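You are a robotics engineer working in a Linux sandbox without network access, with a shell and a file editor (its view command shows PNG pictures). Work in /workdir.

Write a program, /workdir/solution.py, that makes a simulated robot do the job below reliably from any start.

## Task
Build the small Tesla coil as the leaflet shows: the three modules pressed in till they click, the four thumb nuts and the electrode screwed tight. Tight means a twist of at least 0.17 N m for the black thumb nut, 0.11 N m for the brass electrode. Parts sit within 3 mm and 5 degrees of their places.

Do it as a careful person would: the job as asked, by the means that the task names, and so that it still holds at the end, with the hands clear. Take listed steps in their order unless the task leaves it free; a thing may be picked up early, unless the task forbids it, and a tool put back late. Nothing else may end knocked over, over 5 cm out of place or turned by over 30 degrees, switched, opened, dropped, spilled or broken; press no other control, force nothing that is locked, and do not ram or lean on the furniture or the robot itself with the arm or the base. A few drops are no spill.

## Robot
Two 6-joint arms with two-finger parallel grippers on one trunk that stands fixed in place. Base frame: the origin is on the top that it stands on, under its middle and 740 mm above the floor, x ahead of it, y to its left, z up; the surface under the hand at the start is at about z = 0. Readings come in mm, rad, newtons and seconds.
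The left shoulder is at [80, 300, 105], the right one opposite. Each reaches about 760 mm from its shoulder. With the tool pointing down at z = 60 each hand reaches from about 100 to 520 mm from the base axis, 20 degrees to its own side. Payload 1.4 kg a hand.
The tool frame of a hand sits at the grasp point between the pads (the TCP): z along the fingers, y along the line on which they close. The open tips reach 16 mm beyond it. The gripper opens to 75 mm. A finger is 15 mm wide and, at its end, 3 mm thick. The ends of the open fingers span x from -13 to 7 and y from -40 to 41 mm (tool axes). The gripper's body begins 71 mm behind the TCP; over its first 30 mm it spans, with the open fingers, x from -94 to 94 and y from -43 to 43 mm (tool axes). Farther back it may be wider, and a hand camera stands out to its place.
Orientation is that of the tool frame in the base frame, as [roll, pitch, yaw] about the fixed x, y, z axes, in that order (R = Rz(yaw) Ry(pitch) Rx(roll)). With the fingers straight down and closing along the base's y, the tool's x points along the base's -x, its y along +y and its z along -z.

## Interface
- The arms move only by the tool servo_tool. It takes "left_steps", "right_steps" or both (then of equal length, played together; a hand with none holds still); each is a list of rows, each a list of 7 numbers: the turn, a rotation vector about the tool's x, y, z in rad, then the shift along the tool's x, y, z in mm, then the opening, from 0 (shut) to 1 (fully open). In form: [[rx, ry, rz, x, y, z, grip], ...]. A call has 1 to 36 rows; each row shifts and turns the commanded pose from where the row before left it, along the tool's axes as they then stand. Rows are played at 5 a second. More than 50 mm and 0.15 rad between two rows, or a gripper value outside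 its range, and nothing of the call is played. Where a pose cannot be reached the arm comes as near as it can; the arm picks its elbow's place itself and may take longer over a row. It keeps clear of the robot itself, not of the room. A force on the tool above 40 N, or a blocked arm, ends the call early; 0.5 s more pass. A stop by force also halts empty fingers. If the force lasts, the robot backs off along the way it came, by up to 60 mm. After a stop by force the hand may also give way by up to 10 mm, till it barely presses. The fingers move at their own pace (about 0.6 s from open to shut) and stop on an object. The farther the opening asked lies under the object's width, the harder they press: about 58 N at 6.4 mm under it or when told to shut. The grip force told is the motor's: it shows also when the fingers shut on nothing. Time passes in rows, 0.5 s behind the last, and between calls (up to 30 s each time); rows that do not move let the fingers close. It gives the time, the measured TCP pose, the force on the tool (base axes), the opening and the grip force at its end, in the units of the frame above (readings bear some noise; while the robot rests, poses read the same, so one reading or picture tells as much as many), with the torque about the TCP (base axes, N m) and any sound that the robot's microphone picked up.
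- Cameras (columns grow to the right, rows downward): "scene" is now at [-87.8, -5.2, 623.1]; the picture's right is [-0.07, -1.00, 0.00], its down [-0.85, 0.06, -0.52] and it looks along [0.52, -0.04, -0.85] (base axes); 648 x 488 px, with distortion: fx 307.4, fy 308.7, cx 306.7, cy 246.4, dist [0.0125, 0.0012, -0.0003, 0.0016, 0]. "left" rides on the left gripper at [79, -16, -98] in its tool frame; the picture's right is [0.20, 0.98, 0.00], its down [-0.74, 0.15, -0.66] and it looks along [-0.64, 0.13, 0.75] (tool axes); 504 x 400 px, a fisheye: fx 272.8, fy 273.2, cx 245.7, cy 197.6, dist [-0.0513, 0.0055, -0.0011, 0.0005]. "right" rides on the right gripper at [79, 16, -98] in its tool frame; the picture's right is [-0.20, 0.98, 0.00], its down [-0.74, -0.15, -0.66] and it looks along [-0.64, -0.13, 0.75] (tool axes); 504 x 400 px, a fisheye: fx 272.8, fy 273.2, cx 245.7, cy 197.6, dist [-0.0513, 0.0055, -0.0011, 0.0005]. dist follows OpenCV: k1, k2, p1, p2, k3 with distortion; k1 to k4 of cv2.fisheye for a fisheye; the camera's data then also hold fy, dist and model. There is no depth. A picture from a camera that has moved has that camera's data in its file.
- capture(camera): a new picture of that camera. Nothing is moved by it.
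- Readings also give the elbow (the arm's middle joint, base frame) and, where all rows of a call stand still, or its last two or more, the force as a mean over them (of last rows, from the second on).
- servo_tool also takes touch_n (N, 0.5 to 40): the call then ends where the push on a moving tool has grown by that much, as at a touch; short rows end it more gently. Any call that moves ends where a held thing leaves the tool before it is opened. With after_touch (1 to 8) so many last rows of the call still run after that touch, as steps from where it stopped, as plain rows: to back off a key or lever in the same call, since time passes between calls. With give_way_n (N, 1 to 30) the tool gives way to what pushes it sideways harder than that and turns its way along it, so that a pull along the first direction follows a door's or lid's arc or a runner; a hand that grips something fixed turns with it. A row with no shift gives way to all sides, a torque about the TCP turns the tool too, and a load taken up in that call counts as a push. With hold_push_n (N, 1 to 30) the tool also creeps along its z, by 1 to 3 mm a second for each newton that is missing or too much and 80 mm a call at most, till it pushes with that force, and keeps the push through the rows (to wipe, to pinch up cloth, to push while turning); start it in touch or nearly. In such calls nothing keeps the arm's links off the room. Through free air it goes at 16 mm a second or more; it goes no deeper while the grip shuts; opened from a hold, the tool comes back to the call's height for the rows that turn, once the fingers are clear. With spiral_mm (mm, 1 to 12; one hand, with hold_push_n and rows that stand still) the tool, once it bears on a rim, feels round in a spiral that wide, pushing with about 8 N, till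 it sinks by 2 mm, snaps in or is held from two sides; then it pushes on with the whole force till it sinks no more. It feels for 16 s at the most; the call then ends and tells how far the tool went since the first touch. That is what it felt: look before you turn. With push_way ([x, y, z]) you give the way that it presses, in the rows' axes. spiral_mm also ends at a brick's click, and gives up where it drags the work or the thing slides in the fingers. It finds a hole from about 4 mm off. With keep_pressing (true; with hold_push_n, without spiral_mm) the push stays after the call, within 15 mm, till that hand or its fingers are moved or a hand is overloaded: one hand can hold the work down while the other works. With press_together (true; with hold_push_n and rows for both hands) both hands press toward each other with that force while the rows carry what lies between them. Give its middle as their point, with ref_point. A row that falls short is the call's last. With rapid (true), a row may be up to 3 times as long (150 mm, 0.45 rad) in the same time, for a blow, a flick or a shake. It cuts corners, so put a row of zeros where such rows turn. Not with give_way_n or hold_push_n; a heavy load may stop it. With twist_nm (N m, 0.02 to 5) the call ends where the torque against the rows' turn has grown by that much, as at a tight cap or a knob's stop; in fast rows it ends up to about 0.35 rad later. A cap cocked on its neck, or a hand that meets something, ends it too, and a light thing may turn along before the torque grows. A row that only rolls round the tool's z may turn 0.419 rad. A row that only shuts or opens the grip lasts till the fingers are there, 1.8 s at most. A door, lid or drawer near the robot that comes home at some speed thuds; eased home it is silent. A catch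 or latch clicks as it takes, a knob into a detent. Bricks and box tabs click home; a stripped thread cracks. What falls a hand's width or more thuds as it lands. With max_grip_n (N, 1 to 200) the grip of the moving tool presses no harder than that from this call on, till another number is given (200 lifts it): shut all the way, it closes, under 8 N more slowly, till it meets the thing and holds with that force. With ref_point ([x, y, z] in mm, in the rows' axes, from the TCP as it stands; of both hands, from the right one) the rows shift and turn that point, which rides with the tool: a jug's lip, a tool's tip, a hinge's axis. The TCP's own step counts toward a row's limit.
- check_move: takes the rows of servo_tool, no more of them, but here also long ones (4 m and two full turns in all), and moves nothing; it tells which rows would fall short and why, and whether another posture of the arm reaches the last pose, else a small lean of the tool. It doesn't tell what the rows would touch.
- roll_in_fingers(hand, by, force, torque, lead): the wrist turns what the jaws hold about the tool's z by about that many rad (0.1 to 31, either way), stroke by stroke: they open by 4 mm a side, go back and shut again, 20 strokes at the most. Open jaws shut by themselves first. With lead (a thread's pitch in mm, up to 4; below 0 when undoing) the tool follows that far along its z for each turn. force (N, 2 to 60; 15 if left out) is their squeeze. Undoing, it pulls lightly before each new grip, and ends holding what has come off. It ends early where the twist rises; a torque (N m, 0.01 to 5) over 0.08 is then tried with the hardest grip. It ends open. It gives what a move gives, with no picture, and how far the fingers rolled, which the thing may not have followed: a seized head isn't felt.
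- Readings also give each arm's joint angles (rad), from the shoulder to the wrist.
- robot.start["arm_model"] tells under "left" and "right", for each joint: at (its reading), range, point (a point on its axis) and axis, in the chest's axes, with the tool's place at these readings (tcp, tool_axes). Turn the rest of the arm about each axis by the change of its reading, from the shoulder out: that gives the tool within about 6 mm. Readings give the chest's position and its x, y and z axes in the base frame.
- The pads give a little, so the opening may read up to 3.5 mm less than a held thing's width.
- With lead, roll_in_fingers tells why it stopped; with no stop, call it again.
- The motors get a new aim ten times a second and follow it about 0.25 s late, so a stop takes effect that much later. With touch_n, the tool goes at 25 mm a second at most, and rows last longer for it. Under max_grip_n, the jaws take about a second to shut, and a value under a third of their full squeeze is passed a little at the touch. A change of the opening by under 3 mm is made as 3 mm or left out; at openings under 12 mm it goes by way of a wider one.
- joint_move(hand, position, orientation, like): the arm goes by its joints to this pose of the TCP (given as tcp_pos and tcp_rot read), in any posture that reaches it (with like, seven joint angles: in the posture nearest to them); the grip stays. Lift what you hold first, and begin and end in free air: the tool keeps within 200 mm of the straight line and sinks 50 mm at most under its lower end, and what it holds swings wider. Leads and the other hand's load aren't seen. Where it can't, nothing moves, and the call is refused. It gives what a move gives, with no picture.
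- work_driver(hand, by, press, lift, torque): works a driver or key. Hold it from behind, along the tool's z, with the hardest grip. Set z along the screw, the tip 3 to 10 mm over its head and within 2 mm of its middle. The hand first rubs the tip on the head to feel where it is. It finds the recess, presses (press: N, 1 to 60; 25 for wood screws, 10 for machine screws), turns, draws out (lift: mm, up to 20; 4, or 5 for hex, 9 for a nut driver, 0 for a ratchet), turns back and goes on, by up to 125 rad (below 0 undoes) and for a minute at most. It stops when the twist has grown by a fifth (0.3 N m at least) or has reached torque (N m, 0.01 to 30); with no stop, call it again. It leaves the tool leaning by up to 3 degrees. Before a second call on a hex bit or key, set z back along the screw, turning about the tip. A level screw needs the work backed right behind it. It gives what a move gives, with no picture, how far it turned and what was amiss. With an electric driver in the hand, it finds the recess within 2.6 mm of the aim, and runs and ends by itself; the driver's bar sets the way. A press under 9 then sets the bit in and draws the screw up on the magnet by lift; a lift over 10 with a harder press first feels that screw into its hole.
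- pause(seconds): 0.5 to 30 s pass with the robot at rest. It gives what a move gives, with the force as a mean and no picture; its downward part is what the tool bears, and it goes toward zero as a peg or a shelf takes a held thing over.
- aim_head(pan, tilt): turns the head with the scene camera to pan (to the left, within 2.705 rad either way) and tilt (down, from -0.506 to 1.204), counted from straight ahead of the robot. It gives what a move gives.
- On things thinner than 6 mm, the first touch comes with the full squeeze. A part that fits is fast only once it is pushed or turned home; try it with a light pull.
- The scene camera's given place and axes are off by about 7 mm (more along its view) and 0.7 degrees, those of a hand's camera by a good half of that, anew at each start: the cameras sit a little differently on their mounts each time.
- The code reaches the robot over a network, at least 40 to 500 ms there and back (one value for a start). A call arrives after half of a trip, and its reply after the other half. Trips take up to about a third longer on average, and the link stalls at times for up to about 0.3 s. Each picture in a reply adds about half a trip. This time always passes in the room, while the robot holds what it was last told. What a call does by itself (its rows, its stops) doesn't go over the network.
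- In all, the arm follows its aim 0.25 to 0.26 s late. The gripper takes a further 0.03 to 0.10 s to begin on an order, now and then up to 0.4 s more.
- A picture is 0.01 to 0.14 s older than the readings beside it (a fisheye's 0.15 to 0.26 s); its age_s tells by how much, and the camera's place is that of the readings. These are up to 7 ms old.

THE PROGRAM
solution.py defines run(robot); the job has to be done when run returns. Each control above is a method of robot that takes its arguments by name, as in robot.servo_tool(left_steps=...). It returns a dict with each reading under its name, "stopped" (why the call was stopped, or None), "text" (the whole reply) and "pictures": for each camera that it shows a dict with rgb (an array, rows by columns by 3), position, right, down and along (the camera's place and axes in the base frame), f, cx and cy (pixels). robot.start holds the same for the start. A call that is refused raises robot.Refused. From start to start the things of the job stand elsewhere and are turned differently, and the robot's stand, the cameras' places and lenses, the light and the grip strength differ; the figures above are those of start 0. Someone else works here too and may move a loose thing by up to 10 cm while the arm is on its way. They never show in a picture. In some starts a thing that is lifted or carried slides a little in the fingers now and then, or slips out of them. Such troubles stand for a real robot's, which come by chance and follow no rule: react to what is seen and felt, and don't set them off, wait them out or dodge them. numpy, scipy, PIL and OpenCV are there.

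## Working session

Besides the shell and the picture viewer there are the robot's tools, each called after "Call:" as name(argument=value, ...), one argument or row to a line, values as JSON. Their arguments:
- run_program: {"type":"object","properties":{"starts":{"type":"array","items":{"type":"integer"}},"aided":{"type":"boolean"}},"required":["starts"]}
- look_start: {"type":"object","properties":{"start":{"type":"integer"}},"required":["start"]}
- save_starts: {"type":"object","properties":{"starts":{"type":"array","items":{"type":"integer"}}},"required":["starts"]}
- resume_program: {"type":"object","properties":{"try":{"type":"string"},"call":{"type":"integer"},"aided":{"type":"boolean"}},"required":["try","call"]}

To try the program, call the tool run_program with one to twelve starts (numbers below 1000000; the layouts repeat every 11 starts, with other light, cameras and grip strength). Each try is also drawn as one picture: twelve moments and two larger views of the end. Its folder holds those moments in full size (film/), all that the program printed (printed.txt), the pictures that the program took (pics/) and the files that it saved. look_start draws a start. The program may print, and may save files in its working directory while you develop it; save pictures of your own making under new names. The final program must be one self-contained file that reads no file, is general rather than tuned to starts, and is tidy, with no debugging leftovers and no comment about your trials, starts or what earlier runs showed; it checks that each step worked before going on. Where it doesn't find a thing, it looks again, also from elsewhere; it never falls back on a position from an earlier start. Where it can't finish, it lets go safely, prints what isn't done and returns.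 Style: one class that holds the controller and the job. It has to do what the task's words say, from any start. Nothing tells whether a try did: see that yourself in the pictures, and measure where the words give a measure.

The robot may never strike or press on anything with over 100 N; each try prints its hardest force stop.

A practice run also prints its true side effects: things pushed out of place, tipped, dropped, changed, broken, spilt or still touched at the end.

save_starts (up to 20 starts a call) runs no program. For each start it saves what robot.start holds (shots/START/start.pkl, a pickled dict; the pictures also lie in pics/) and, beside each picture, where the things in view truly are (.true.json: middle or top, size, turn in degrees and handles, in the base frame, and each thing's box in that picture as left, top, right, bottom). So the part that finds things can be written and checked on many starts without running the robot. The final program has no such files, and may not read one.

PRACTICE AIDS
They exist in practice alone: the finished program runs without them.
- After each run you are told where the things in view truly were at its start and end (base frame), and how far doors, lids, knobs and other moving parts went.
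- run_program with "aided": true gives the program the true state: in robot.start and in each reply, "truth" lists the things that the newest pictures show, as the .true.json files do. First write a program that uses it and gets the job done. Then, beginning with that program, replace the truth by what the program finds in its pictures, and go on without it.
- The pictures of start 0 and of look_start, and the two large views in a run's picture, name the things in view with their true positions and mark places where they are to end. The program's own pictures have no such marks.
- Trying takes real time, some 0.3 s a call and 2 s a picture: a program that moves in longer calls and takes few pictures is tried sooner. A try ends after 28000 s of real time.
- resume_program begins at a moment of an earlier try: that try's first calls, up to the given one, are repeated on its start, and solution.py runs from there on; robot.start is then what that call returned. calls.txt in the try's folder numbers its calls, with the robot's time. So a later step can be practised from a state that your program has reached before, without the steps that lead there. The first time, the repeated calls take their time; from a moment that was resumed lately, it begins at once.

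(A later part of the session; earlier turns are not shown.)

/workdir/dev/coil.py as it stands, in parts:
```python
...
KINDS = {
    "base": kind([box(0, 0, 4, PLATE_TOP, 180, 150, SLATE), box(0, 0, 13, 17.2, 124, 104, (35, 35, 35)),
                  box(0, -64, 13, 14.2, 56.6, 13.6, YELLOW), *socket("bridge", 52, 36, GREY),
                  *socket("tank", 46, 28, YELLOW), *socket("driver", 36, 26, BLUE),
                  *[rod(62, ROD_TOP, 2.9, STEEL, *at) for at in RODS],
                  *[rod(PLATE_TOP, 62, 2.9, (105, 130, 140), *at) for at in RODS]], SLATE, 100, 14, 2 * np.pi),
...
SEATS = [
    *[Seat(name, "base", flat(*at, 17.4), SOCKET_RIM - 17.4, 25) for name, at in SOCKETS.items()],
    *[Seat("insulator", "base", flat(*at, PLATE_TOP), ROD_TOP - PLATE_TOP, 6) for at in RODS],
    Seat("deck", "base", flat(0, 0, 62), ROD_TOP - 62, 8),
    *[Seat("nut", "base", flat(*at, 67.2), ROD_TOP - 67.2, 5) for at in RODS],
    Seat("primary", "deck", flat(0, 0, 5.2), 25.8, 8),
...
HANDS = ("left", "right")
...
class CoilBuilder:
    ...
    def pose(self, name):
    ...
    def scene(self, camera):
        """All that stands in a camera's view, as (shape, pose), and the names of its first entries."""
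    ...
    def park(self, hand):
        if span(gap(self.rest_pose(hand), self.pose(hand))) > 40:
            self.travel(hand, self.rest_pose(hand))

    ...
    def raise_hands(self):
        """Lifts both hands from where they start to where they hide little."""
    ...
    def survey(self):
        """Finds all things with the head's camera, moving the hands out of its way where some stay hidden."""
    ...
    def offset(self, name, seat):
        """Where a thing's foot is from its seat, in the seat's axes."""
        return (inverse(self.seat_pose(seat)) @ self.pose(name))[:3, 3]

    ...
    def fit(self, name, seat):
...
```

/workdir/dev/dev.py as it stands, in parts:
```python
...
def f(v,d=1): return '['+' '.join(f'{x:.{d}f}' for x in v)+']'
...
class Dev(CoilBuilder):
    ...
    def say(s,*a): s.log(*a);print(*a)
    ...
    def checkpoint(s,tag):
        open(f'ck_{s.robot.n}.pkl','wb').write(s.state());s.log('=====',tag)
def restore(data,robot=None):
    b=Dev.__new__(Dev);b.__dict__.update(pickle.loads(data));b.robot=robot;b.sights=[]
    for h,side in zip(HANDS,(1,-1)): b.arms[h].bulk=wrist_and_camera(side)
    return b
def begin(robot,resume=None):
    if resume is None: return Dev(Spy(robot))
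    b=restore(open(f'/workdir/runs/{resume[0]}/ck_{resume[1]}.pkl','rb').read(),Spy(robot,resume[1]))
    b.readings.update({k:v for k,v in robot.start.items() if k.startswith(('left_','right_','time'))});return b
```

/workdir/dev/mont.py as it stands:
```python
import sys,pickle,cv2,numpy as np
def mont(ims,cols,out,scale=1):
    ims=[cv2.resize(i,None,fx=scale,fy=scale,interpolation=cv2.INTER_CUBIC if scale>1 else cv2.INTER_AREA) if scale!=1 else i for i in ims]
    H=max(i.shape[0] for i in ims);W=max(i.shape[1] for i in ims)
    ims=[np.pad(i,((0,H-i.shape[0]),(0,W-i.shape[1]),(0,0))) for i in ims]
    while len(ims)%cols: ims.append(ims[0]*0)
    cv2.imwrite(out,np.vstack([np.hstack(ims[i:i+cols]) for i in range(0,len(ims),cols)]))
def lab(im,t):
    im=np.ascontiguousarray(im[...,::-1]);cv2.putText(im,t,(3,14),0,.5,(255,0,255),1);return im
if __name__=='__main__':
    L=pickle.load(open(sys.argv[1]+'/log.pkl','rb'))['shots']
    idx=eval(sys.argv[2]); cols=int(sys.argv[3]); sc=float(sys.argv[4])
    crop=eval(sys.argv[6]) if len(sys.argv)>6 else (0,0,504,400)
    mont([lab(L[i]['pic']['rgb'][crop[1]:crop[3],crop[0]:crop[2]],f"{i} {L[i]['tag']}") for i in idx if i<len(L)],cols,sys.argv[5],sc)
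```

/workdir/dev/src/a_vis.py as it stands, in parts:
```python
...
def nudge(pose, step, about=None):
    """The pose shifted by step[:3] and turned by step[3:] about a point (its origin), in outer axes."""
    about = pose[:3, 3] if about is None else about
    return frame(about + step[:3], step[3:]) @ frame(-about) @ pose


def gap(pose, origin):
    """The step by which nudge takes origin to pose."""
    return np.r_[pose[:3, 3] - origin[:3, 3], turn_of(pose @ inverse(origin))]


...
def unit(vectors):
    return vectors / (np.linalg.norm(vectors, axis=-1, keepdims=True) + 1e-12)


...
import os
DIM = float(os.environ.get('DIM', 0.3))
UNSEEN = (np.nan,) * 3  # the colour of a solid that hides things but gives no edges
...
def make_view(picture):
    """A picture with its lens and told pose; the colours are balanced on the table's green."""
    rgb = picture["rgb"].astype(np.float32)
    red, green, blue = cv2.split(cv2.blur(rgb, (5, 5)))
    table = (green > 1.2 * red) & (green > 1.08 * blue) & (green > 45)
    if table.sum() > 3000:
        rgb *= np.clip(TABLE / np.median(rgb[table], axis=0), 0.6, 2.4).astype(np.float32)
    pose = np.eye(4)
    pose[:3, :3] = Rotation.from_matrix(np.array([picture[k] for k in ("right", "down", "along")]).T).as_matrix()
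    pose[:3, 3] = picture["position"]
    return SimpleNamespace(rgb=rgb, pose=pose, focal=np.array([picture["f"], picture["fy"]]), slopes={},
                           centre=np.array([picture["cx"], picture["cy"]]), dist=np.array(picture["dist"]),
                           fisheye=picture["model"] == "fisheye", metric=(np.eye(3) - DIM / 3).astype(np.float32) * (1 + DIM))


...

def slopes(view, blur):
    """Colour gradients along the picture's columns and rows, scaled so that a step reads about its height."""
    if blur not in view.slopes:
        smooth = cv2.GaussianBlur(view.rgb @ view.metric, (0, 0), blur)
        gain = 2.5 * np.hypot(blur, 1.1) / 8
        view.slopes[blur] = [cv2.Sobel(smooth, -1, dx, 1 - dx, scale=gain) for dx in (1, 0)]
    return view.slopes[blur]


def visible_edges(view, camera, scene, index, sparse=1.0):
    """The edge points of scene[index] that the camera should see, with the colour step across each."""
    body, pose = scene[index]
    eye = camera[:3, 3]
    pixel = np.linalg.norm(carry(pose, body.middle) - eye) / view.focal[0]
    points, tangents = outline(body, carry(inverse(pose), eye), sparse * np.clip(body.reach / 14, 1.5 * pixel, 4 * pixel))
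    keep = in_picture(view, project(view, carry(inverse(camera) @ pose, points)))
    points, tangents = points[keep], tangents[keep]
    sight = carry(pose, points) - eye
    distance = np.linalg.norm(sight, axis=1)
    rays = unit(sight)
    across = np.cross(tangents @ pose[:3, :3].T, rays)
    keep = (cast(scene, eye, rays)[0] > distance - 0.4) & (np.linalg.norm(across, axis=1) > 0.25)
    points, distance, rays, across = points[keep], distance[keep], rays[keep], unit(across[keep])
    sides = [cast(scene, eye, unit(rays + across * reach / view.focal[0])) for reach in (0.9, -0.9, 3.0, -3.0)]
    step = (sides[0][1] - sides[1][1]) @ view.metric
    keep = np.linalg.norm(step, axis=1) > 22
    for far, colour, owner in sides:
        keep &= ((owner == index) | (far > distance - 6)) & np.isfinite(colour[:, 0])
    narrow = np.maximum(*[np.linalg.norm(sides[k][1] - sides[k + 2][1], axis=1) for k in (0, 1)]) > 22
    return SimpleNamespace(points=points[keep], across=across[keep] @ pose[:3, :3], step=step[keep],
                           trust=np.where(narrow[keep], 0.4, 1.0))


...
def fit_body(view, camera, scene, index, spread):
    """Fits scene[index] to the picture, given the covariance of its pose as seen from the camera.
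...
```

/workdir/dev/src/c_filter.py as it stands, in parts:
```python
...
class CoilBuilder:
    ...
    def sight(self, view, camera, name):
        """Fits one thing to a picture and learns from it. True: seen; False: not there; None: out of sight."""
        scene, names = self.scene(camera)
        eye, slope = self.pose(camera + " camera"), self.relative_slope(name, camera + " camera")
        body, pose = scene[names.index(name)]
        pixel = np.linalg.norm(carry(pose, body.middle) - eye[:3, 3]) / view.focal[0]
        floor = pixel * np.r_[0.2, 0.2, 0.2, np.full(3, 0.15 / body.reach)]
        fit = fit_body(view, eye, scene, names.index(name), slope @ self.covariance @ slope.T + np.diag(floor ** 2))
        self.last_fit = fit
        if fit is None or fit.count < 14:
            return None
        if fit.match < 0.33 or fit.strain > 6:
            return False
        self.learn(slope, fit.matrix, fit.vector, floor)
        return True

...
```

```bash
cd /workdir; cat dev/src/d_motion.py
```

```text
    # ------------------------------------------------------------ moving

    def command(self, control, **arguments):
        """Calls the robot and keeps its readings."""
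        before = {hand: self.reading(hand) for hand in HANDS}
        reply = getattr(self.robot, control)(**arguments)
        self.readings.update(reply)
        for hand in HANDS:
            self.let_wobble(hand, span(gap(self.reading(hand), before[hand])))
            self.arms[hand].fingers = fingers(round(self.readings[hand + "_width"], 1))
        return reply

    def rows(self, hand, readings, pace):
        """Servo rows that lead through the given readings by at most pace mm each."""
        rows, last = [], self.reading(hand)
        for reading in readings:
            origin, step = last, gap(reading, last)
            count = int(max(np.linalg.norm(step[:3]) / pace, np.linalg.norm(step[3:]) * 330 / pace)) + 1
            for k in range(1, count + 1):
                pose = nudge(origin, step * k / count)
                local, last = inverse(last) @ pose, pose
                rows.append([*map(float, turn_of(local)), *map(float, local[:3, 3]), self.arms[hand].opening / FULL_OPENING])
        return rows

    def follow(self, hand, readings, pace=40.0, **options):
        """Moves a hand through the given readings; ends early where the robot stops."""
        rows = self.rows(hand, readings, pace)
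        for first in range(0, len(rows), 36):
            reply = self.command("servo_tool", **{hand + "_steps": rows[first:first + 36]}, **options)
            if reply["stopped"]:
                break
        return reply

    def glide(self, hand, pose, pace=20.0, **options):
        """Moves the tool straight to a true pose."""
        return self.follow(hand, [self.reading_for(hand, pose)], pace, **options)

    def settle(self, hand, pose, tolerance, pace=15.0):
        """Glides to a true pose and corrects what friction leaves of the way."""
        for _ in range(3):
            step = gap(pose, self.pose(hand))
            if span(step * (1, 1, 0.4, 0.3, 0.3, 0.3)) < tolerance:
                return
            if self.glide(hand, pose, pace)["stopped"]:
                raise Setback(f"the {hand} hand met something")

    def set_opening(self, hand, opening, **options):
        self.arms[hand].opening = float(np.clip(opening, 0, FULL_OPENING))
        return self.command("servo_tool", **{hand + "_steps": [[0.0] * 6 + [self.arms[hand].opening / FULL_OPENING]]}, **options)

    def angles(self, hand, pose=None):
        """The joint angles as read now, or for a true tool pose."""
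        return arm_angles(self.arms[hand], self.reading(hand) if pose is None else self.reading_for(hand, pose))

    def obstacles(self, hand, leave_out=()):
        """All that a hand must keep clear of, as (shape, pose, extra distance)."""
        other = HANDS[hand == "left"]
        robot = self.arm_bodies(other) + [(self.arms[other].bulk, self.pose(other))]
        things = [(self.body(name), self.pose(name), 0) for name in self.parts() + [other + " fingers"]
                  if name not in leave_out and name != self.arms[hand].held]
        return things + [(MAST, np.eye(4), 5)] + [(*body, 20) for body in robot] + [(*wall, 0) for wall in self.walls]

    def clearance(self, hand, angles, obstacles, opening, load=None):
        """The least distance of an arm at these angles, with a load as (shape, pose in the tool), from obstacles."""
        reading = arm_links(self.arms[hand], angles)[-1]
        tool = self.arm_error(hand, reading)[0] @ reading
        column, upper, *links = self.arm_bodies(hand, angles)
        front = [(fingers(round(opening)), tool), (self.arms[hand].bulk, tool)] + ([(load[0], tool @ load[1])] if load else [])
        least = min(distance_between(*body, *own, 60) for body in front for own in (column, upper))
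        middles = np.array([carry(pose, body.middle) for body, pose, _ in obstacles])
        reaches = np.array([body.reach + extra for body, _, extra in obstacles])
        for body, pose in front + links + [upper]:
            for k in np.flatnonzero(np.linalg.norm(middles - carry(pose, body.middle), axis=1) - reaches - body.reach < least):
                other, other_pose, extra = obstacles[k]
                least = min(least, distance_between(body, pose, other, other_pose, max(least, 0) + extra) - extra)
        return least

    def travel(self, hand, pose):
        """Takes the tool to a true pose through free air, by way of other postures where need be."""
        arm, obstacles = self.arms[hand], self.obstacles(hand) + [(TABLE_TOP, np.eye(4), 0)]
        load = (self.body(arm.held), self.things[arm.held].local) if arm.held else None
        opening = self.readings[hand + "_width"] if arm.held else max(self.readings[hand + "_width"], arm.opening)
        ends = [self.angles(hand), self.angles(hand, pose)]
        tight = [(arm_links(arm, end)[-1], self.clearance(hand, end, obstacles, opening, load)) for end in ends]

        @cache
        def leg(first, second):
            """The readings along a straight way of the joints, or None if it comes too near to anything."""
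            first, second = np.array(first), np.array(second)
            count = int(np.abs((second - first) * JOINT_LEVERS).sum() / 30) + 2
            postures = first + np.linspace(0, 1, count)[1:, None] * (second - first)
            readings = [arm_links(arm, angles)[-1] for angles in postures]
            for k in np.random.default_rng(0).permutation(count - 1):
                margin = min(24, *[room - 2 + span(gap(readings[k], end)) / 6 for end, room in tight])
                if self.clearance(hand, postures[k], obstacles, opening, load) < margin:
                    return None
            return readings

        for way in self.ways(hand, *ends):
            legs = list(takewhile(bool, (leg(tuple(first), tuple(second)) for first, second in zip(way, way[1:]))))
            if len(legs) == len(way) - 1:
                reply = self.follow(hand, thinned(legs), 35.0 if arm.held else 45.0)
                if reply["stopped"] or span(gap(pose, self.pose(hand))) > 25:
                    raise Setback(f"the {hand} hand did not get through")
                return
        raise Setback(f"the {hand} hand has no free way")

    def ways(self, hand, start, end):
        """Lists of joint angles from start to end, the shortest first."""
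        arm, random = self.arms[hand], np.random.default_rng(0)
        yield [start, end]

        def lifted(angles, count):
            tool = arm_links(arm, angles)[-1]
            across = np.cross(unit((tool[:3, 3] - arm.foot) * (1, 1, 0)), (0, 0, 1))
            for rise, lean in random.uniform((10, 0), (190, 0.7), (count, 2)):
                step = np.r_[random.normal(size=2) * rise / 3, rise, lean * across * random.uniform()]
                via = arm_angles(arm, nudge(tool, step))
                if joint_room(arm, via) > 0.04:
                    yield via

        ways = [[start, via, end] for share in (0, 0.25, 0.5, 0.75, 1) for via in lifted(start + share * (end - start), 30)]
        ways += [[start, *vias, end] for vias in product(islice(lifted(start, 200), 14), islice(lifted(end, 200), 14))]
        yield from sorted(ways, key=lambda way: np.linalg.norm(np.diff(way, axis=0) * JOINT_LEVERS, axis=1).sum())

    def rest_pose(self, hand, place=RESTS[0]):
        x, y, z, yaw, lean = place
        side = 1 if hand == "left" else -1
        return flat(x, side * y, z) @ tool_turn(side * yaw, lean)

    def park(self, hand):
        if span(gap(self.rest_pose(hand), self.pose(hand))) > 40:
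            self.travel(hand, self.rest_pose(hand))
```

```bash
cd /workdir; cat dev/src/e_job.py; cat dev/dev.py; cat solution.py; cat dev/build.py
```

```text
    # ------------------------------------------------------------ finding the kit

    def raise_hands(self):
        """Lifts both hands from where they start to where they hide little."""
        rows = {}
        for hand in HANDS:
            start = self.reading(hand)
            up = flat(*start[:3, 3] + (0, 0, 70)) @ tool_turn(0, 0.35)
            way = [raised(start, 15), up, self.rest_pose(hand, (280, 300, 300, 0, 0.8)), self.rest_pose(hand)]
            rows[hand + "_steps"] = self.rows(hand, way, 35.0)
        longest = max(map(len, rows.values()))
        self.command("servo_tool", **{key: steps + [[0.0] * 6 + [1.0]] * (longest - len(steps)) for key, steps in rows.items()})

    def missing(self):
        return [name for name in NAMES if name not in self.parts()]

    def search_missing(self, view, camera):
        """Seeks in a picture all that has no known place."""
        if "leaflet" in self.missing():
            self.search_leaflet(view)
        for kinds in (("base", "deck", "rack"), ("toroid", "secondary", "primary"), (*SOCKETS, "insulator", "electrode", "collar", "nut")):
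            names = [name for name in self.missing() if kind_of(name) in kinds and (kind_of(name) != "insulator" or name in self.things)]
            if names:
                self.search(view, camera, names)
            if "rack" in self.things and "insulator 1" not in self.things:
                for k, peg in enumerate(PEGS):
                    self.add(f"insulator {k + 1}", "insulator", "rack", flat(*peg, 10), (0.4, 0.4, 0.1, 0.004, 0.004, 0))

    def survey(self):
        """Finds all things with the head's camera, moving the hands out of its way where some stay hidden."""
        for place in RESTS + RESTS[:1]:
            for hand in HANDS:
                if span(gap(self.rest_pose(hand, place), self.pose(hand))) > 60:
                    self.follow(hand, [self.rest_pose(hand, place)], 35.0)
            view = self.capture("scene")
            self.search_missing(view, "scene")
            if not self.missing():
                break

    # ------------------------------------------------------------ taking hold

    def holds(self, hand, grip, pose, spins, rise):
        """Ways to hold a thing at this pose, with its spins about its own axis, as (cost, pose), cheapest first."""
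        found = []
        for spin in spins:
            spun = pose @ flat(0, 0, 0, spin)
            tool = spun @ grip.tool
            if tool[2, 2] < -0.4 and joint_room(self.arms[hand], arm_angles(self.arms[hand], tool)) > -0.1:
                low, high = (self.angles(hand, raised(tool, height)) for height in (0, rise))
                room = min(joint_room(self.arms[hand], low), joint_room(self.arms[hand], high))
                if room > 0.03:
                    found.append((0.03 / room + 0.15 * abs(low[5]) + 0.5 * abs(low[4]), spun))
        return sorted(found, key=lambda hold: hold[0])

    def best_hold(self, hand, name, grip, holds, rise):
        """The cheapest of the holds that leaves room for the hand on its way down."""
        obstacles, best = self.obstacles(hand, [name]), (np.inf, None)
        for cost, pose in holds:
            if cost >= best[0]:
                break
            room = np.inf
            for height in (0, rise / 2, rise):
                angles = self.angles(hand, raised(pose @ grip.tool, height))
                room = min(room, self.clearance(hand, angles, obstacles, grip.width + 16) if room > 1 else 0)
            if room > 1 and cost + 3 / room < best[0]:
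                best = (cost + 3 / room, pose)
        return best

    def plan(self, name, source, goal, entry):
        """The best hand and grip to take a thing from one pose to another, or None."""
        spec = KINDS[self.things[name].kind]
        spins = np.zeros(1) if spec.turn else np.arange(0, 2 * np.pi, np.pi / 12)
        rises = (spec.body.high[2] - spec.tips + HOVER, entry + HOVER)
        options, best = [], None
        for hand, grip in product(HANDS, grips(self.things[name].kind)):
            takes = self.holds(hand, grip, source, spins, rises[0])
            puts = self.holds(hand, grip, goal, spins, rises[1]) if takes else []
            if puts:
                options.append((grip.cost + takes[0][0] + puts[0][0], hand, grip, takes, puts))
        for least, hand, grip, takes, puts in sorted(options, key=lambda option: option[0]):
            if best and least >= best.cost:
                break
            put = self.best_hold(hand, name, grip, puts, rises[1])
            take = self.best_hold(hand, name, grip, takes, rises[0]) if put[0] < np.inf else put
            if grip.cost + take[0] + put[0] < (best.cost if best else np.inf):
                best = SimpleNamespace(cost=grip.cost + take[0] + put[0], hand=hand, grip=grip, take=take[1], put=put[1], rise=rises[0])
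        return best

    def spun_like(self, name, pose, model):
        """A round thing's pose, spun about its own axis to be nearest to the model."""
        return pose if KINDS[self.things[name].kind].turn else pose @ flat(0, 0, 0, yaw_of(inverse(pose) @ model))

    def take(self, name, plan):
        """Goes to a thing, looking on the way down, grips it and lifts it."""
        hand, grip, arm = plan.hand, plan.grip, self.arms[plan.hand]
        self.park(HANDS[hand == "left"])

        def aim():
            return self.spun_like(name, self.pose(name), plan.take) @ grip.tool

        arm.opening = min(grip.width + 22, FULL_OPENING)
        self.travel(hand, raised(aim(), plan.rise))
        for height, tolerance in ((plan.rise - HOVER + 6, 2.5), (0, 1.6), (0, 1.1)):
            self.loosen(name, (0.3, 0.3, 0, 0, 0, 0.003 * bool(KINDS[self.things[name].kind].turn)))
            if self.look(hand, name)[name] is False:
                self.things[name].lost = True
                raise Setback(f"the {name} is not where it was")
            self.settle(hand, raised(aim(), height), tolerance)
        self.things[name].local = inverse(self.pose(self.things[name].parent)) @ self.spun_like(name, self.pose(name), plan.take)
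        self.set_opening(hand, 0)
        if abs(self.readings[hand + "_width"] - grip.width + 1.5) > 4:
            raise Setback(f"the fingers missed the {name}")
        arm.held = name
        self.hand_over(name, hand)
        self.centre_in_fingers(name, grip)
        self.glide(hand, raised(self.pose(hand), plan.rise))

    def centre_in_fingers(self, name, grip):
        """The pads have pushed a thing to their middle and turned it parallel to them."""
        thing = self.things[name]
        step = gap(inverse(grip.tool), thing.local)
        pads = np.zeros(6)
        pads[[3, 5]] = step[[3, 5]]
        thing.local = nudge(thing.local, pads, np.zeros(3))
        thing.local[1, 3] = inverse(grip.tool)[1, 3]
        self.loosen(name, (0.4, 0.6, 0.4, 0.005, 0.01, 0.005))

    # ------------------------------------------------------------ putting in place

    def seat_pose(self, seat):
        return self.pose(seat.parent) @ seat.local

    def bring(self, hand, seat, model):
        """Carries the held thing to just over its seat and lines it up by sight."""
        name = self.arms[hand].held

        def aim(height):
            pose = self.spun_like(name, self.seat_pose(seat), model)
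            return pose @ flat(0, 0, seat.entry + height) @ inverse(self.things[name].local)

        self.travel(hand, aim(HOVER))
        for height, tolerance in ((8, 2.0), (3, 1.0), (3, 0.9)):
            self.loosen(name, (0.2, 0.2, 0.2, 0.003, 0.003, 0.003))
            self.loosen("base", (0.2, 0.2, 0, 0, 0, 0.001))
            self.look(hand, name, seat.parent or "base")
            self.settle(hand, aim(height), tolerance)

    def offset(self, name, seat):
        """Where a thing's foot is from its seat, in the seat's axes."""
        return (inverse(self.seat_pose(seat)) @ self.pose(name))[:3, 3]

    def press(self, hand, force, rows=3, **options):
        """Pushes straight down with a force."""
        way = [float(v) for v in -self.pose(hand)[2, :3]]
        still = [[0.0] * 6 + [self.arms[hand].opening / FULL_OPENING]] * rows
        return self.command("servo_tool", **{hand + "_steps": still}, hold_push_n=force, push_way=way, **options)

    def let_go(self, hand, seat, grip, rise):
        name, self.arms[hand].held = self.arms[hand].held, None
        self.set_opening(hand, grip.width + 14)
        self.hand_over(name, seat.parent)
        self.loosen(name, (0.5, 0.5, 1.0, 0.005, 0.005, 0.005))
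        self.glide(hand, raised(self.pose(hand), rise))

    def stopover(self, name, seat):
        """A free place on the table from which a thing can be taken to its seat, and the plan to get it there."""
        kind_name, goal, source = self.things[name].kind, self.seat_pose(seat), self.pose(name)
        others = [(self.body(other), self.pose(other)) for other in self.parts() if other != name]
        places = []
        for x, y in product(range(140, 440, 30), range(-450, 451, 30)):
            pose = flat(x, y, 0, yaw_of(goal))
            room = min(distance_between(self.body(name), pose, *other, 60) for other in others)
            reaches = [[np.linalg.norm(at[:2, 3] - self.arms[hand].foot[:2]) for at in (source, goal, pose)] for hand in HANDS]
            awkward = sum(max(abs(min(reaches, key=lambda reach: reach[end])[2] - 270), 80) for end in (0, 1))
            if room > 20:
                places.append((awkward + 2000 / room + np.linalg.norm(pose[:3, 3] - source[:3, 3]) / 10, x, y))
        best = (np.inf, None, None)
        for tried, (_, x, y) in enumerate(sorted(places)[:30]):
            place = Seat(kind_name, None, flat(x, y, 0, yaw_of(goal)), 0, 3)
            first = self.plan(name, source, place.local, 0)
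            second = first and self.plan(name, place.local, goal, seat.entry)
            if second and first.cost + second.cost < best[0]:
                best = (first.cost + second.cost, place, first)
            if best[0] < 3 + tried / 2:
                break
        return best

    def fit(self, name, seat):
        plan = self.plan(name, self.pose(name), self.seat_pose(seat), seat.entry)
        if plan is None:
            _, seat, plan = self.stopover(name, seat)
        if plan is None:
            raise Setback(f"no hand can take the {name} to its place")
        self.take(name, plan)
        self.bring(plan.hand, seat, plan.put)
        self.press(plan.hand, seat.force, **{"spiral_mm": 3} if seat.parent else {})
        self.let_go(plan.hand, seat, plan.grip, plan.rise)
        self.look(plan.hand, name, seat.parent or "base")
        return seat.parent is not None
"""Development wrapper: logging, overlays, checkpoints."""
import sys,os,pickle,time,copy,traceback
sys.path.insert(0,'/workdir/dev')
import coil
from coil import *
from tdet import overlay,NM
np.set_printoptions(precision=1,suppress=True,linewidth=200)
def f(v,d=1): return '['+' '.join(f'{x:.{d}f}' for x in v)+']'
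def g6(s): return f(s[:3])+f(np.degrees(s[3:]))
class Spy:
    def __init__(s,robot,n=0): s.r=robot;s.n=n;s.start=robot.start;s.Refused=robot.Refused;s.pic=None;s.truth=None
    def __getattr__(s,k):
        fn=getattr(s.r,k)
        def call(**a):
            s.n+=1;r=fn(**a)
            if k=='capture': s.pic=r['pictures'][a['camera']];s.truth=r.get('truth')
            return r
        return call
class Dev(CoilBuilder):
    verbose=True;nlook=0
    def log(s,*a):
        with open('log.txt','a') as o: print(f'#{s.robot.n} t{s.readings["time_s"]:.0f}',*a,file=o)
    def say(s,*a): s.log(*a);print(*a)
    def command(s,control,**a):
        hs=[h for h in HANDS if h+'_steps' in a or a.get('hand')==h];before={h:s.reading(h) for h in hs}
        r=super().command(control,**a)
        for h in hs:
            want=before[h]
            for row in a.get(h+'_steps',[]): want=want@frame(row[3:6],row[:3])
            opts={k:v for k,v in a.items() if 'steps' not in k and k not in('push_way','hand')}
            extra={k[-22:]:(v[:110] if isinstance(v,str) else v) for k,v in r.items() if not k.startswith('stopped in') and not k.startswith(('left_','right_')) and 'joints allow' not in k and k not in('text','pictures','truth','time_s','chest position','chest axes','head pan, tilt') and v is not None}
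            s.log(control[:5],h[0],len(a.get(h+'_steps',[])),opts or '','d',g6(gap(s.reading(h),before[h])),'miss',f(gap(s.reading(h),want)[:3]),'F',f(r[h+'_force'],0),'M',f(r[h+'_moment'],2),'w',r[h+'_width'],'g',r[h+'_grasp_force'],extra or '')
        return r
    def capture(s,camera):
        v=super().capture(camera);s.cur=(v,camera);s.sights=[];s.before=s.state()
        return v
    def state(s):
        d={k:v for k,v in s.__dict__.items() if k not in('robot','cur','before','view','sights','last_fit')}
        d['readings']={k:v for k,v in d['readings'].items() if k not in('pictures','text','truth')}
        d['arms']={h:SimpleNamespace(**{k:v for k,v in a.__dict__.items() if k not in('slope','key','pose')}) for h,a in d['arms'].items()}
        return pickle.dumps(d)
    def sight(s,view,camera,name,*a,**k):
        r=super().sight(view,camera,name,*a,**k);t=s.last_fit
        if r is not None: s.sights.append(f"{name[:3]}{name[-1] if name[-1].isdigit() else ''}{'' if r else '!NO'} m{t.match:.2f} n{t.count:.0f} s{t.strain:.1f} {f(t.step[:3])}{f(np.degrees(t.step[3:])) if len(s.sights)<3 else ''}")
        return r
    def keep(s,names=()):
        v,cam=s.cur;os.makedirs('looks',exist_ok=True)
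        pickle.dump(dict(state=s.before,pic=s.robot.pic,cam=cam,names=names,after=s.state(),truth=s.robot.truth),open(f'looks/{s.robot.n:04d}.pkl','wb'))
        s.log('LOOK',cam,' | '.join(s.sights))
    def look(s,camera,*names,**k):
        r=super().look(camera,*names,**k);s.keep(names);return r
    def search_missing(s,view,camera):
        r=super().search_missing(view,camera);s.keep();s.log('missing',s.missing());return r
    def plan(s,*a,**k):
        t=time.time();p=super().plan(*a,**k)
        s.log('PLAN',a[0],p and (p.hand,f'{p.cost:.1f}','lean',round(np.degrees(np.arccos(-p.grip.tool[2,2]))),'w',p.grip.width,f(np.degrees(s.angles(p.hand,p.take@p.grip.tool)),0),f(np.degrees(s.angles(p.hand,p.put@p.grip.tool)),0)),f'{time.time()-t:.1f}s');return p
    def checkpoint(s,tag):
        open(f'ck_{s.robot.n}.pkl','wb').write(s.state());s.log('=====',tag)
def restore(data,robot=None):
    b=Dev.__new__(Dev);b.__dict__.update(pickle.loads(data));b.robot=robot;b.sights=[]
    for h,side in zip(HANDS,(1,-1)): b.arms[h].bulk=wrist_and_camera(side)
    return b
def begin(robot,resume=None):
    if resume is None: return Dev(Spy(robot))
    b=restore(open(f'/workdir/runs/{resume[0]}/ck_{resume[1]}.pkl','rb').read(),Spy(robot,resume[1]))
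    b.readings.update({k:v for k,v in robot.start.items() if k.startswith(('left_','right_','time'))});return b
import sys; sys.path.insert(0,'/workdir/dev')
from dev import *
def run(robot):
    b=begin(robot)
    b.raise_hands(); b.survey(); b.checkpoint('surveyed')
    for k,seat in enumerate(SEATS[:8]):
        name=seat.kind if seat.kind!='insulator' else f'insulator {k-2}'
        while not b.fit(name,seat): pass
        b.say(name,'offset',f(b.offset(name,seat))); b.checkpoint(name)
import glob
open('/workdir/dev/coil.py','w').write(''.join(open(f).read() for f in sorted(glob.glob('/workdir/dev/src/*.py'))))
```

```bash
cd /workdir; cat dev/multi.py dev/show.py dev/relook.py dev/lg.sh dev/tdet.py; tail -5 runs/009_start0/log.txt | cut -c1-260; tail -3 runs/009_start1/log.txt | cut -c1-260; tail -3 runs/009_start7/log.txt | cut -c1-260; ls runs/009*/looks runs/00[68]*/looks
```

```text
"""multi.py cols scale crop RUN:call[:r|:a] ... (r = redo with the present code, a = no overlay)"""
from relook import *
ims=[];sc=float(sys.argv[2]);crop=eval(sys.argv[3])
for a in sys.argv[4:]:
    run,n,*m=a.split(':');n=int(n)
    if m==['r']: b,D=relook(run,n);print(a,' | '.join(b.sights)[:250])
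    else: D=pickle.load(open(f"{glob.glob('runs/'+run+'*')[0]}/looks/{n:04d}.pkl",'rb'));b=restore(D['after'])
    im=overlay(b,make_view(D['pic']),D['cam'],sc,['none'] if m==['a'] else None)
    if crop: im=np.ascontiguousarray(im[int(crop[1]*sc):int(crop[3]*sc),int(crop[0]*sc):int(crop[2]*sc)])
    cv2.putText(im,a,(3,16),0,.6,(0,255,255),2);ims.append(im)
mont(ims,int(sys.argv[1]),'v/a.png')
"""show.py RUN "[calls]" cols scale [crop] [raw]: overlays of looks"""
from dev import *
from mont import mont
import glob
run=glob.glob('runs/'+sys.argv[1]+'*')[0];ims=[];sc=float(sys.argv[4])
crop=eval(sys.argv[5]) if len(sys.argv)>5 else None
for n in eval(sys.argv[2]):
    D=pickle.load(open(f'{run}/looks/{n:04d}.pkl','rb'));b=restore(D['after']);v=make_view(D['pic'])
    im=overlay(b,v,D['cam'],sc,['none'] if len(sys.argv)>6 else None)
    if crop: im=np.ascontiguousarray(im[int(crop[1]*sc):int(crop[3]*sc),int(crop[0]*sc):int(crop[2]*sc)])
    cv2.putText(im,f'{n}',(3,16),0,.6,(0,255,255),2);ims.append(im)
mont(ims,int(sys.argv[3]),'v/a.png')
"""relook.py RUN "[calls]" cols scale crop: redo looks offline with the present code"""
from dev import *
from mont import mont
import glob
def relook(run,n):
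    D=pickle.load(open(f"{glob.glob('runs/'+run+'*')[0]}/looks/{n:04d}.pkl",'rb'));b=restore(D['state'],Spy(SimpleNamespace(start=None,Refused=None,capture=lambda camera:{'pictures':{camera:D['pic']}})))
    Dev.keep=lambda s,names=():None;b.look(D['cam'],*D['names']);return b,D
if __name__=='__main__':
    ims=[];sc=float(sys.argv[4]);crop=eval(sys.argv[5]) if len(sys.argv)>5 else None
    for n in eval(sys.argv[2]):
        b,D=relook(sys.argv[1],n);print(n,' | '.join(b.sights)[:330]);im=overlay(b,b.cur[0],D['cam'],sc)
        if crop: im=np.ascontiguousarray(im[int(crop[1]*sc):int(crop[3]*sc),int(crop[0]*sc):int(crop[2]*sc)])
        cv2.putText(im,f'{n}',(3,16),0,.6,(0,255,255),2);ims.append(im)
    mont(ims,int(sys.argv[3]),'v/a.png')
#!/bin/bash
# lg.sh RUN [pattern]: digest of a log
grep -E "${2:-PLAN|hold_push|=====|stopped|offset|heard|SETBACK|roll_}" /workdir/runs/$1*/log.txt -h | cut -c1-${3:-330}
import sys; sys.path.insert(0,'/workdir/dev')
from coil import *
import pickle,time,json
from mont import mont
NM={'coil base':'base','white insulator':'insulator','brown deck plate':'deck','red primary coil':'primary','slim secondary coil':'secondary','brass collar':'collar','small toroid':'toroid','finned bridge module':'bridge','yellow tank capacitor':'tank','blue driver module':'driver','black thumb nut':'nut','brass electrode':'electrode','insulator rack':'rack','coil leaflet':'leaflet'}
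def overlay(b,view,cam,s=2,names=None):
    im=cv2.resize(np.clip(view.rgb,0,255).astype(np.uint8)[...,::-1],None,fx=s,fy=s,interpolation=cv2.INTER_CUBIC)
    sc,nn=b.scene(cam);eye=b.pose(cam+' camera')
    for i,n in enumerate(nn):
        if names and n not in names: continue
        e=visible_edges(view,eye,sc,i,1.3)
        if len(e.points):
            for p in edge_pixels(view,e,inverse(eye)@sc[i][1])[0]: cv2.circle(im,tuple(np.int32(((p+.5)*s-.5)*16)),10,(255,0,255),-1,cv2.LINE_AA,4)
    return im
if __name__=='__main__':
  ims=[]
  class B(CoilBuilder):
    def search(b,*a): super().search(*a);b.all.update(b.scores)
  for s in eval(sys.argv[1]):
    D=pickle.load(open(f'runs/004_start{s}/log.pkl','rb'));L=D['shots']
    b=B(SimpleNamespace(start=D['start']));q=L[int(sys.argv[2])];b.readings.update(q['r']);b.all={}
    T={(NM[t['name']],*t['centre'][:2]):t['yaw'] for x in L for t in x['r']['truth']}
    v=make_view(q['pic']);o=[];t0=time.time();b.search_missing(v,'scene')
    for n in NAMES[1:]:
        k=kind_of(n)
        if k=='insulator' and n[-1]!='1': continue
        if n in b.things:
            p=b.pose(n);c=[(np.hypot(x-p[0,3],y-p[1,3]),np.degrees(wrap(np.radians(yw)-yaw_of(p)))) for (kk,x,y),yw in T.items() if kk==k]
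            d=min(c) if c else (-1,0)
            o.append(f'{k[:3]} {100*b.all.get(n,0):.0f}'+(f'/{d[0]:.0f}' if d[0]>16 else '')+(f'/{d[1]:.0f}d' if KINDS[k].turn and abs(d[1])>3 else ''))
        else: o.append(f'{k[:3]} NO')
    print(s,round(time.time()-t0),' '.join(o))
    ims.append(overlay(b,v,'scene')[160:720,100:1100])
  mont(ims[:4],2,'v/a.png')
#26 t56 LOOK left lef m0.78 n125 s0.4 [0.0 0.0 0.0][0.0 0.0 -0.0] | tan m0.40 n100 s1.3 [-1.5 0.4 -1.8][0.2 0.2 -0.5] | ins1 m0.93 n43 s1.3 [-0.2 -1.3 -0.5][0.0 0.0 0.0] | bas m0.52 n304 s1.6 [0.1 -0.2 -1.3]
#27 t58 servo l 2  d [-1.2 -2.8 -19.8][-0.3 -0.0 -0.9] miss [0.2 -0.1 1.2] F [1 1 2] M [0.04 0.01 0.02] w 44.1 g 0.0 
#28 t58 LOOK left lef m0.79 n135 s0.4 [0.0 -0.0 0.0][0.0 -0.0 -0.0] | tan m0.37 n103 s0.8 [-0.2 -0.3 0.2][-0.0 -0.0 0.1] | rac!NO m0.32 n22 s1.2 [-0.0 -0.5 -0.1][-0.0 -0.0 0.1] | ins1 m0.83 n93 s2.0 [0.1 -0.7 -0.2] | bas m0.52 n258 s2.3 [-0.9 0.0 -0.3]
#29 t60 servo l 2  d [-0.7 -1.0 -24.4][-0.1 -0.2 -0.3] miss [0.2 -0.0 -0.0] F [0 1 2] M [0.02 0.04 -0.05] w 44.1 g 0.1 
#30 t60 LOOK left lef m0.63 n135 s0.3 [-0.0 -0.0 0.0][-0.0 0.0 -0.0] | tan!NO m0.20 n113 s1.0 [0.3 0.0 -0.4][-0.0 0.0 -0.1] | rac m0.42 n45 s1.2 [0.1 0.6 -0.2][0.0 0.0 0.0] | ins2 m0.92 n44 s1.4 [-0.1 0.0 -0.6] | ins1 m0.67 n160 s1.3 [0.1 -0.1 -0.2] | bas m0.4
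#5 t24 servo r 2  d [-10.8 9.3 -19.6][2.4 1.7 0.5] miss [1.3 -2.0 -1.4] F [2 2 -0] M [-0.04 -0.02 0.01] w 41.9 g 0.1 
#6 t25 servo r 1  d [-1.3 1.7 1.2][0.8 -0.0 -0.4] miss [-0.0 -0.3 -0.2] F [2 4 -0] M [-0.03 0.01 0.03] w 41.9 g 0.0 
#7 t25 LOOK right rig m0.60 n155 s0.2 [0.0 0.0 -0.1][-0.0 0.0 0.0] | dri!NO m0.23 n104 s0.6 [0.1 0.3 0.1][-0.0 -0.0 -0.1] | bas m0.50 n184 s2.9 [-0.1 1.4 -0.4][0.1 0.0 -0.1] | rac m0.69 n139 s3.1 [-0.1 0.5 1.2] | tan m0.49 n112 s1.5 [-0.5 0.0 -0.1]
#8 t26 servo l 2  d [1.4 0.9 -15.4][-0.2 -0.4 -0.2] miss [1.4 0.1 2.4] F [-0 -0 1] M [0.01 0.02 0.02] w 42.2 g 0.0 
#9 t27 servo l 1  d [-1.9 -0.6 -3.8][0.1 0.1 -0.1] miss [-0.5 -0.5 -1.4] F [1 -0 0] M [0.01 0.00 -0.01] w 42.2 g 0.1 
#10 t27 LOOK left lef m0.47 n156 s0.2 [0.0 0.0 -0.0][-0.0 0.0 -0.0] | dri!NO m0.30 n111 s0.7 [-0.2 -0.2 -0.2][0.0 -0.0 0.1] | sec m0.40 n201 s2.2 [0.9 0.1 0.2][-0.0 -0.1 0.0] | bas m0.52 n587 s2.7 [-0.5 -0.8 0.3]
runs/006_start0/looks:
0002.pkl
0004.pkl
0006.pkl
0009.pkl
0015.pkl
0017.pkl
0021.pkl
0028.pkl
0030.pkl
0032.pkl
0035.pkl
0041.pkl
0043.pkl
0049.pkl
0058.pkl

runs/008_start0/looks:
0002.pkl
0004.pkl
0006.pkl
0008.pkl
0013.pkl
0016.pkl
0020.pkl
0027.pkl
0029.pkl
0031.pkl
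0033.pkl
0038.pkl
0040.pkl
0042.pkl
0046.pkl
0048.pkl

runs/009_start0/looks:
0002.pkl
0004.pkl
0006.pkl
0008.pkl
0012.pkl
0014.pkl
0018.pkl
0024.pkl
0026.pkl
0028.pkl
0030.pkl

runs/009_start1/looks:
0002.pkl
0004.pkl
0007.pkl

runs/009_start7/looks:
0002.pkl
0004.pkl
0007.pkl
0010.pkl
```

View /workdir/v/a.png

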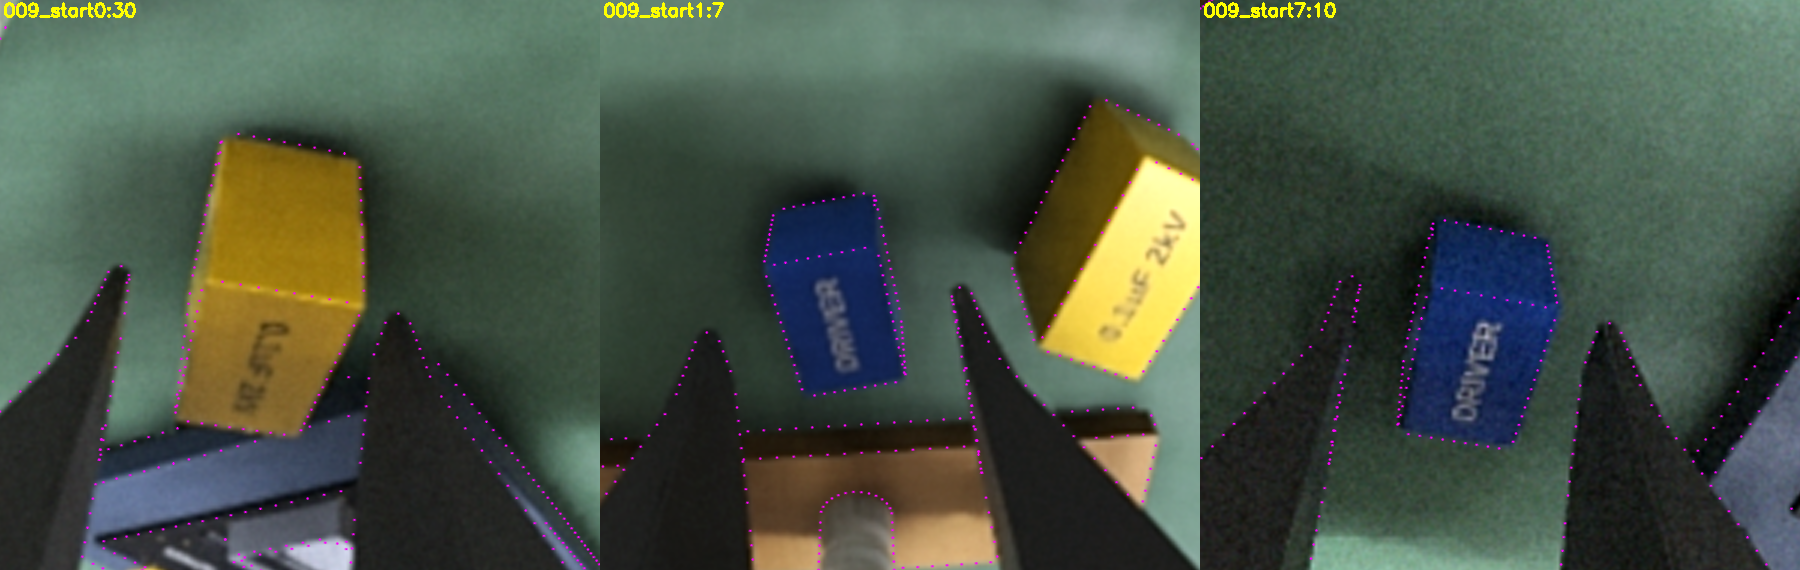

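```bash
cd /workdir; cat > dev/tmatch.py <<'EOF'
"""tmatch.py RUNS...: match at the fitted pose, and with the thing believed 14/30 mm off; convergence from a 4 mm error"""
from dev import *
import glob,collections
from multiprocessing import Pool
def one(fn):
    D=pickle.load(open(fn,'rb'));out=[]
    if D['cam']=='scene' or not D['names']: return out
    b=restore(D['after']);v=make_view(D['pic']);cam=D['cam'];rng=np.random.default_rng(1)
    sc,nn=b.scene(cam);eye=b.pose(cam+' camera')
    for n in list(D['names'])+[cam+' fingers']:
        if n not in nn: continue
        i=nn.index(n);body,pose=sc[i];yaw=0.03*bool(b.things[n].kind and KINDS[b.things[n].kind].turn)
        sp=np.diag(np.square([3,3,1.5,.01,.01,yaw+.001]))
        t=fit_body(v,eye,sc,i,sp/4)
        if t is None or t.count<14: continue
        p0=nudge(pose,t.step);fa=[];er=[]
        for d in (4,4,14,30):
            a=rng.uniform(0,6.28);s2=list(sc);s2[i]=(body,nudge(p0,np.r_[d*np.cos(a),d*np.sin(a),0,0,0,0]))
            u=fit_body(v,eye,s2,i,sp)
            if u is None or u.count<14: continue
            e=np.linalg.norm(gap(nudge(s2[i][1],u.step),p0)[:2])
            if d==4: er.append(e)
            elif e>5: fa.append(u.match)
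        out.append(((b.things[n].kind or 'fingers')+('*' if b.things[n].parent in HANDS and b.things[n].kind else ''),t.match,fa,er,fn))
    return out
if __name__=='__main__':
    fns=[x for r in sys.argv[1:] for x in sorted(glob.glob(f'runs/{r}*/looks/*.pkl'))]
    R=collections.defaultdict(list)
    with Pool(2) as p:
        for o in p.map(one,fns):
            for x in o: R[x[0]].append(x[1:])
    for k,L in sorted(R.items()):
        m=np.array([x[0] for x in L]);fa=np.array([y for x in L for y in x[1]]+[0]);er=np.array([y for x in L for y in x[2]]+[0]);w=L[m.argmin()][3].split('/')
        print(f'{k:11s} n{len(m):3d} true min {m.min():.2f} p10 {np.percentile(m,10):.2f} med {np.median(m):.2f} | false p90 {np.percentile(fa,90):.2f} max {fa.max():.2f} | err med {np.median(er):.2f} p90 {np.percentile(er,90):.2f} max {er.max():.1f} | worst {w[1]}:{int(w[3][:4])}')
EOF
python3 dev/build.py; time python3 dev/tmatch.py 008 009
python3 - <<'EOF'
import re
p='/workdir/dev/src/a_vis.py';s=open(p).read()
s=s.replace('''        smooth = cv2.GaussianBlur(view.rgb @ view.metric, (0, 0), blur)
        gain = 2.5 * np.hypot(blur, 1.1) / 8
        view.slopes[blur] = [cv2.Sobel(smooth, -1, dx, 1 - dx, scale=gain) for dx in (1, 0)]
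''','''        smooth, level = (cv2.GaussianBlur(view.rgb, (0, 0), sigma) for sigma in (blur, blur + 2.5))
        gain = 2.5 * np.hypot(blur, 1.1) / 8
        view.slopes[blur] = [contrast(cv2.Sobel(smooth, -1, dx, 1 - dx, scale=gain), level) for dx in (1, 0)]
''')
s=s.replace('''def slopes(view, blur):''','''def contrast(step, level):
    """A colour step against the local level, with a change of hue counting more than one of brightness."""
    relative = 150 * step / (level + OFF)
    return (1 + DIM) * (relative - DIM * relative.mean(-1, keepdims=True))


def slopes(view, blur):''')
s=s.replace("step = (sides[0][1] - sides[1][1]) @ view.metric","step = contrast(sides[0][1] - sides[1][1], (sides[0][1] + sides[1][1]) / 2)")
s=s.replace(", metric=(np.eye(3) - DIM / 3).astype(np.float32) * (1 + DIM))",")")
s=s.replace("DIM = float(os.environ.get('DIM', 0.3))","DIM = float(os.environ.get('DIM', 0.5)); OFF = float(os.environ.get('OFF', 25)); INNER = float(os.environ.get('INNER', 0.3))")
s=s.replace("""trust=np.where(narrow[keep], 0.4, 1.0))""","""trust=np.where(shading, INNER, np.where(narrow, 0.4, 1.0))[keep])""")
s=s.replace("""    return SimpleNamespace(points=points[keep], across=""","""    shading = np.linalg.norm(unit(sides[0][1]) - unit(sides[1][1]), axis=1) < 1e-6
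    return SimpleNamespace(points=points[keep], across=""")
open(p,'w').write(s)
EOF
python3 dev/build.py; for d in 0.3 0.5 0.7; do echo DIM $d; DIM=$d python3 dev/tmatch.py 008 009; done
```

```text
base        n 12 true min 0.63 p10 0.63 med 0.65 | false p90 0.37 max 0.38 | err med 0.03 p90 0.04 max 0.1 | worst 008_start0:42
bridge      n  1 true min 0.73 p10 0.73 med 0.73 | false p90 0.46 max 0.58 | err med 0.38 p90 0.53 max 0.6 | worst 008_start0:48
driver      n 13 true min 0.26 p10 0.34 med 0.56 | false p90 0.15 max 0.15 | err med 0.24 p90 0.36 max 0.6 | worst 009_start1:7
driver*     n  6 true min 0.42 p10 0.43 med 0.46 | false p90 0.38 max 0.46 | err med 0.24 p90 1.73 max 2.4 | worst 008_start0:13
fingers     n 30 true min 0.47 p10 0.53 med 0.61 | false p90 0.26 max 0.27 | err med 0.08 p90 0.17 max 0.3 | worst 009_start7:10
tank        n  7 true min 0.33 p10 0.34 med 0.39 | false p90 0.04 max 0.10 | err med 0.39 p90 0.99 max 1.1 | worst 009_start0:30
tank*       n  3 true min 0.37 p10 0.38 med 0.40 | false p90 0.43 max 0.45 | err med 0.38 p90 3.32 max 3.6 | worst 008_start0:40
DIM 0.3
base        n 12 true min 0.63 p10 0.63 med 0.64 | false p90 0.35 max 0.37 | err med 0.03 p90 0.05 max 0.1 | worst 008_start0:40
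bridge      n  1 true min 0.76 p10 0.76 med 0.76 | false p90 0.50 max 0.62 | err med 0.47 p90 0.62 max 0.7 | worst 008_start0:48
driver      n 13 true min 0.43 p10 0.46 med 0.52 | false p90 0.20 max 0.22 | err med 0.37 p90 0.49 max 0.7 | worst 009_start1:7
driver*     n  6 true min 0.41 p10 0.41 med 0.51 | false p90 0.31 max 0.31 | err med 0.25 p90 0.49 max 0.5 | worst 008_start0:13
fingers     n 30 true min 0.43 p10 0.49 med 0.63 | false p90 0.26 max 0.29 | err med 0.13 p90 0.29 max 0.4 | worst 008_start0:27
tank        n  7 true min 0.41 p10 0.42 med 0.44 | false p90 0.01 max 0.01 | err med 0.30 p90 0.51 max 0.7 | worst 008_start0:33
tank*       n  3 true min 0.34 p10 0.35 med 0.37 | false p90 0.25 max 0.35 | err med 0.67 p90 1.16 max 1.6 | worst 008_start0:38
DIM 0.5
base        n 12 true min 0.63 p10 0.64 med 0.65 | false p90 0.37 max 0.37 | err med 0.03 p90 0.05 max 0.1 | worst 009_start0:12
bridge      n  1 true min 0.75 p10 0.75 med 0.75 | false p90 0.49 max 0.61 | err med 0.46 p90 0.64 max 0.7 | worst 008_start0:48
driver      n 13 true min 0.48 p10 0.51 med 0.58 | false p90 0.18 max 0.20 | err med 0.40 p90 0.49 max 0.6 | worst 009_start1:7
driver*     n  6 true min 0.44 p10 0.45 med 0.53 | false p90 0.31 max 0.31 | err med 0.41 p90 0.55 max 0.6 | worst 008_start0:13
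fingers     n 30 true min 0.43 p10 0.48 med 0.62 | false p90 0.24 max 0.27 | err med 0.14 p90 0.32 max 0.4 | worst 008_start0:27
tank        n  7 true min 0.44 p10 0.44 med 0.50 | false p90 0.01 max 0.01 | err med 0.27 p90 0.68 max 1.0 | worst 009_start0:28
tank*       n  3 true min 0.36 p10 0.36 med 0.37 | false p90 0.24 max 0.38 | err med 1.03 p90 1.53 max 1.8 | worst 008_start0:38
DIM 0.7
base        n 12 true min 0.63 p10 0.64 med 0.65 | false p90 0.37 max 0.38 | err med 0.02 p90 0.03 max 0.1 | worst 009_start0:12
bridge      n  1 true min 0.71 p10 0.71 med 0.71 | false p90 0.46 max 0.57 | err med 0.49 p90 0.69 max 0.7 | worst 008_start0:48
driver      n 13 true min 0.56 p10 0.59 med 0.72 | false p90 0.18 max 0.20 | err med 0.42 p90 0.58 max 0.8 | worst 009_start7:10
driver*     n  6 true min 0.56 p10 0.56 med 0.63 | false p90 0.31 max 0.33 | err med 0.47 p90 0.69 max 1.0 | worst 009_start0:12
fingers     n 30 true min 0.46 p10 0.54 med 0.62 | false p90 0.24 max 0.25 | err med 0.16 p90 0.35 max 0.4 | worst 009_start7:10
tank        n  7 true min 0.55 p10 0.56 med 0.59 | false p90 0.01 max 0.01 | err med 0.52 p90 0.82 max 0.9 | worst 009_start0:30
tank*       n  3 true min 0.48 p10 0.48 med 0.49 | false p90 0.32 max 0.50 | err med 1.62 p90 1.81 max 1.9 | worst 008_start0:40
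real	0m32.737s
user	0m58.129s
sys	0m1.822s
```

```bash
cd /workdir; sed -i "s/os.environ.get('DIM', 0.5)/os.environ.get('DIM', 0.6)/" dev/src/a_vis.py; sed -i 's/fit.match < 0.33/fit.match < 0.25/' dev/src/c_filter.py; python3 dev/build.py
cat > solution.py <<'EOF'
import sys; sys.path.insert(0,'/workdir/dev')
from dev import *
def run(robot):
    b=begin(robot)
    b.raise_hands(); b.survey(); b.checkpoint('surveyed')
    for k,seat in enumerate(SEATS[:8]):
        name=seat.kind if seat.kind!='insulator' else f'insulator {k-2}'
        for attempt in range(4):
            try:
                if b.fit(name,seat): break
            except Setback as e:
                b.say('SETBACK',e)
                if any(a.held for a in b.arms.values()) or not b.things[name].lost: return
                for h in HANDS: b.park(h)
                b.survey()
        b.say(name,'offset',f(b.offset(name,seat))); b.checkpoint(name)
EOF
```

```text
(no output)
```

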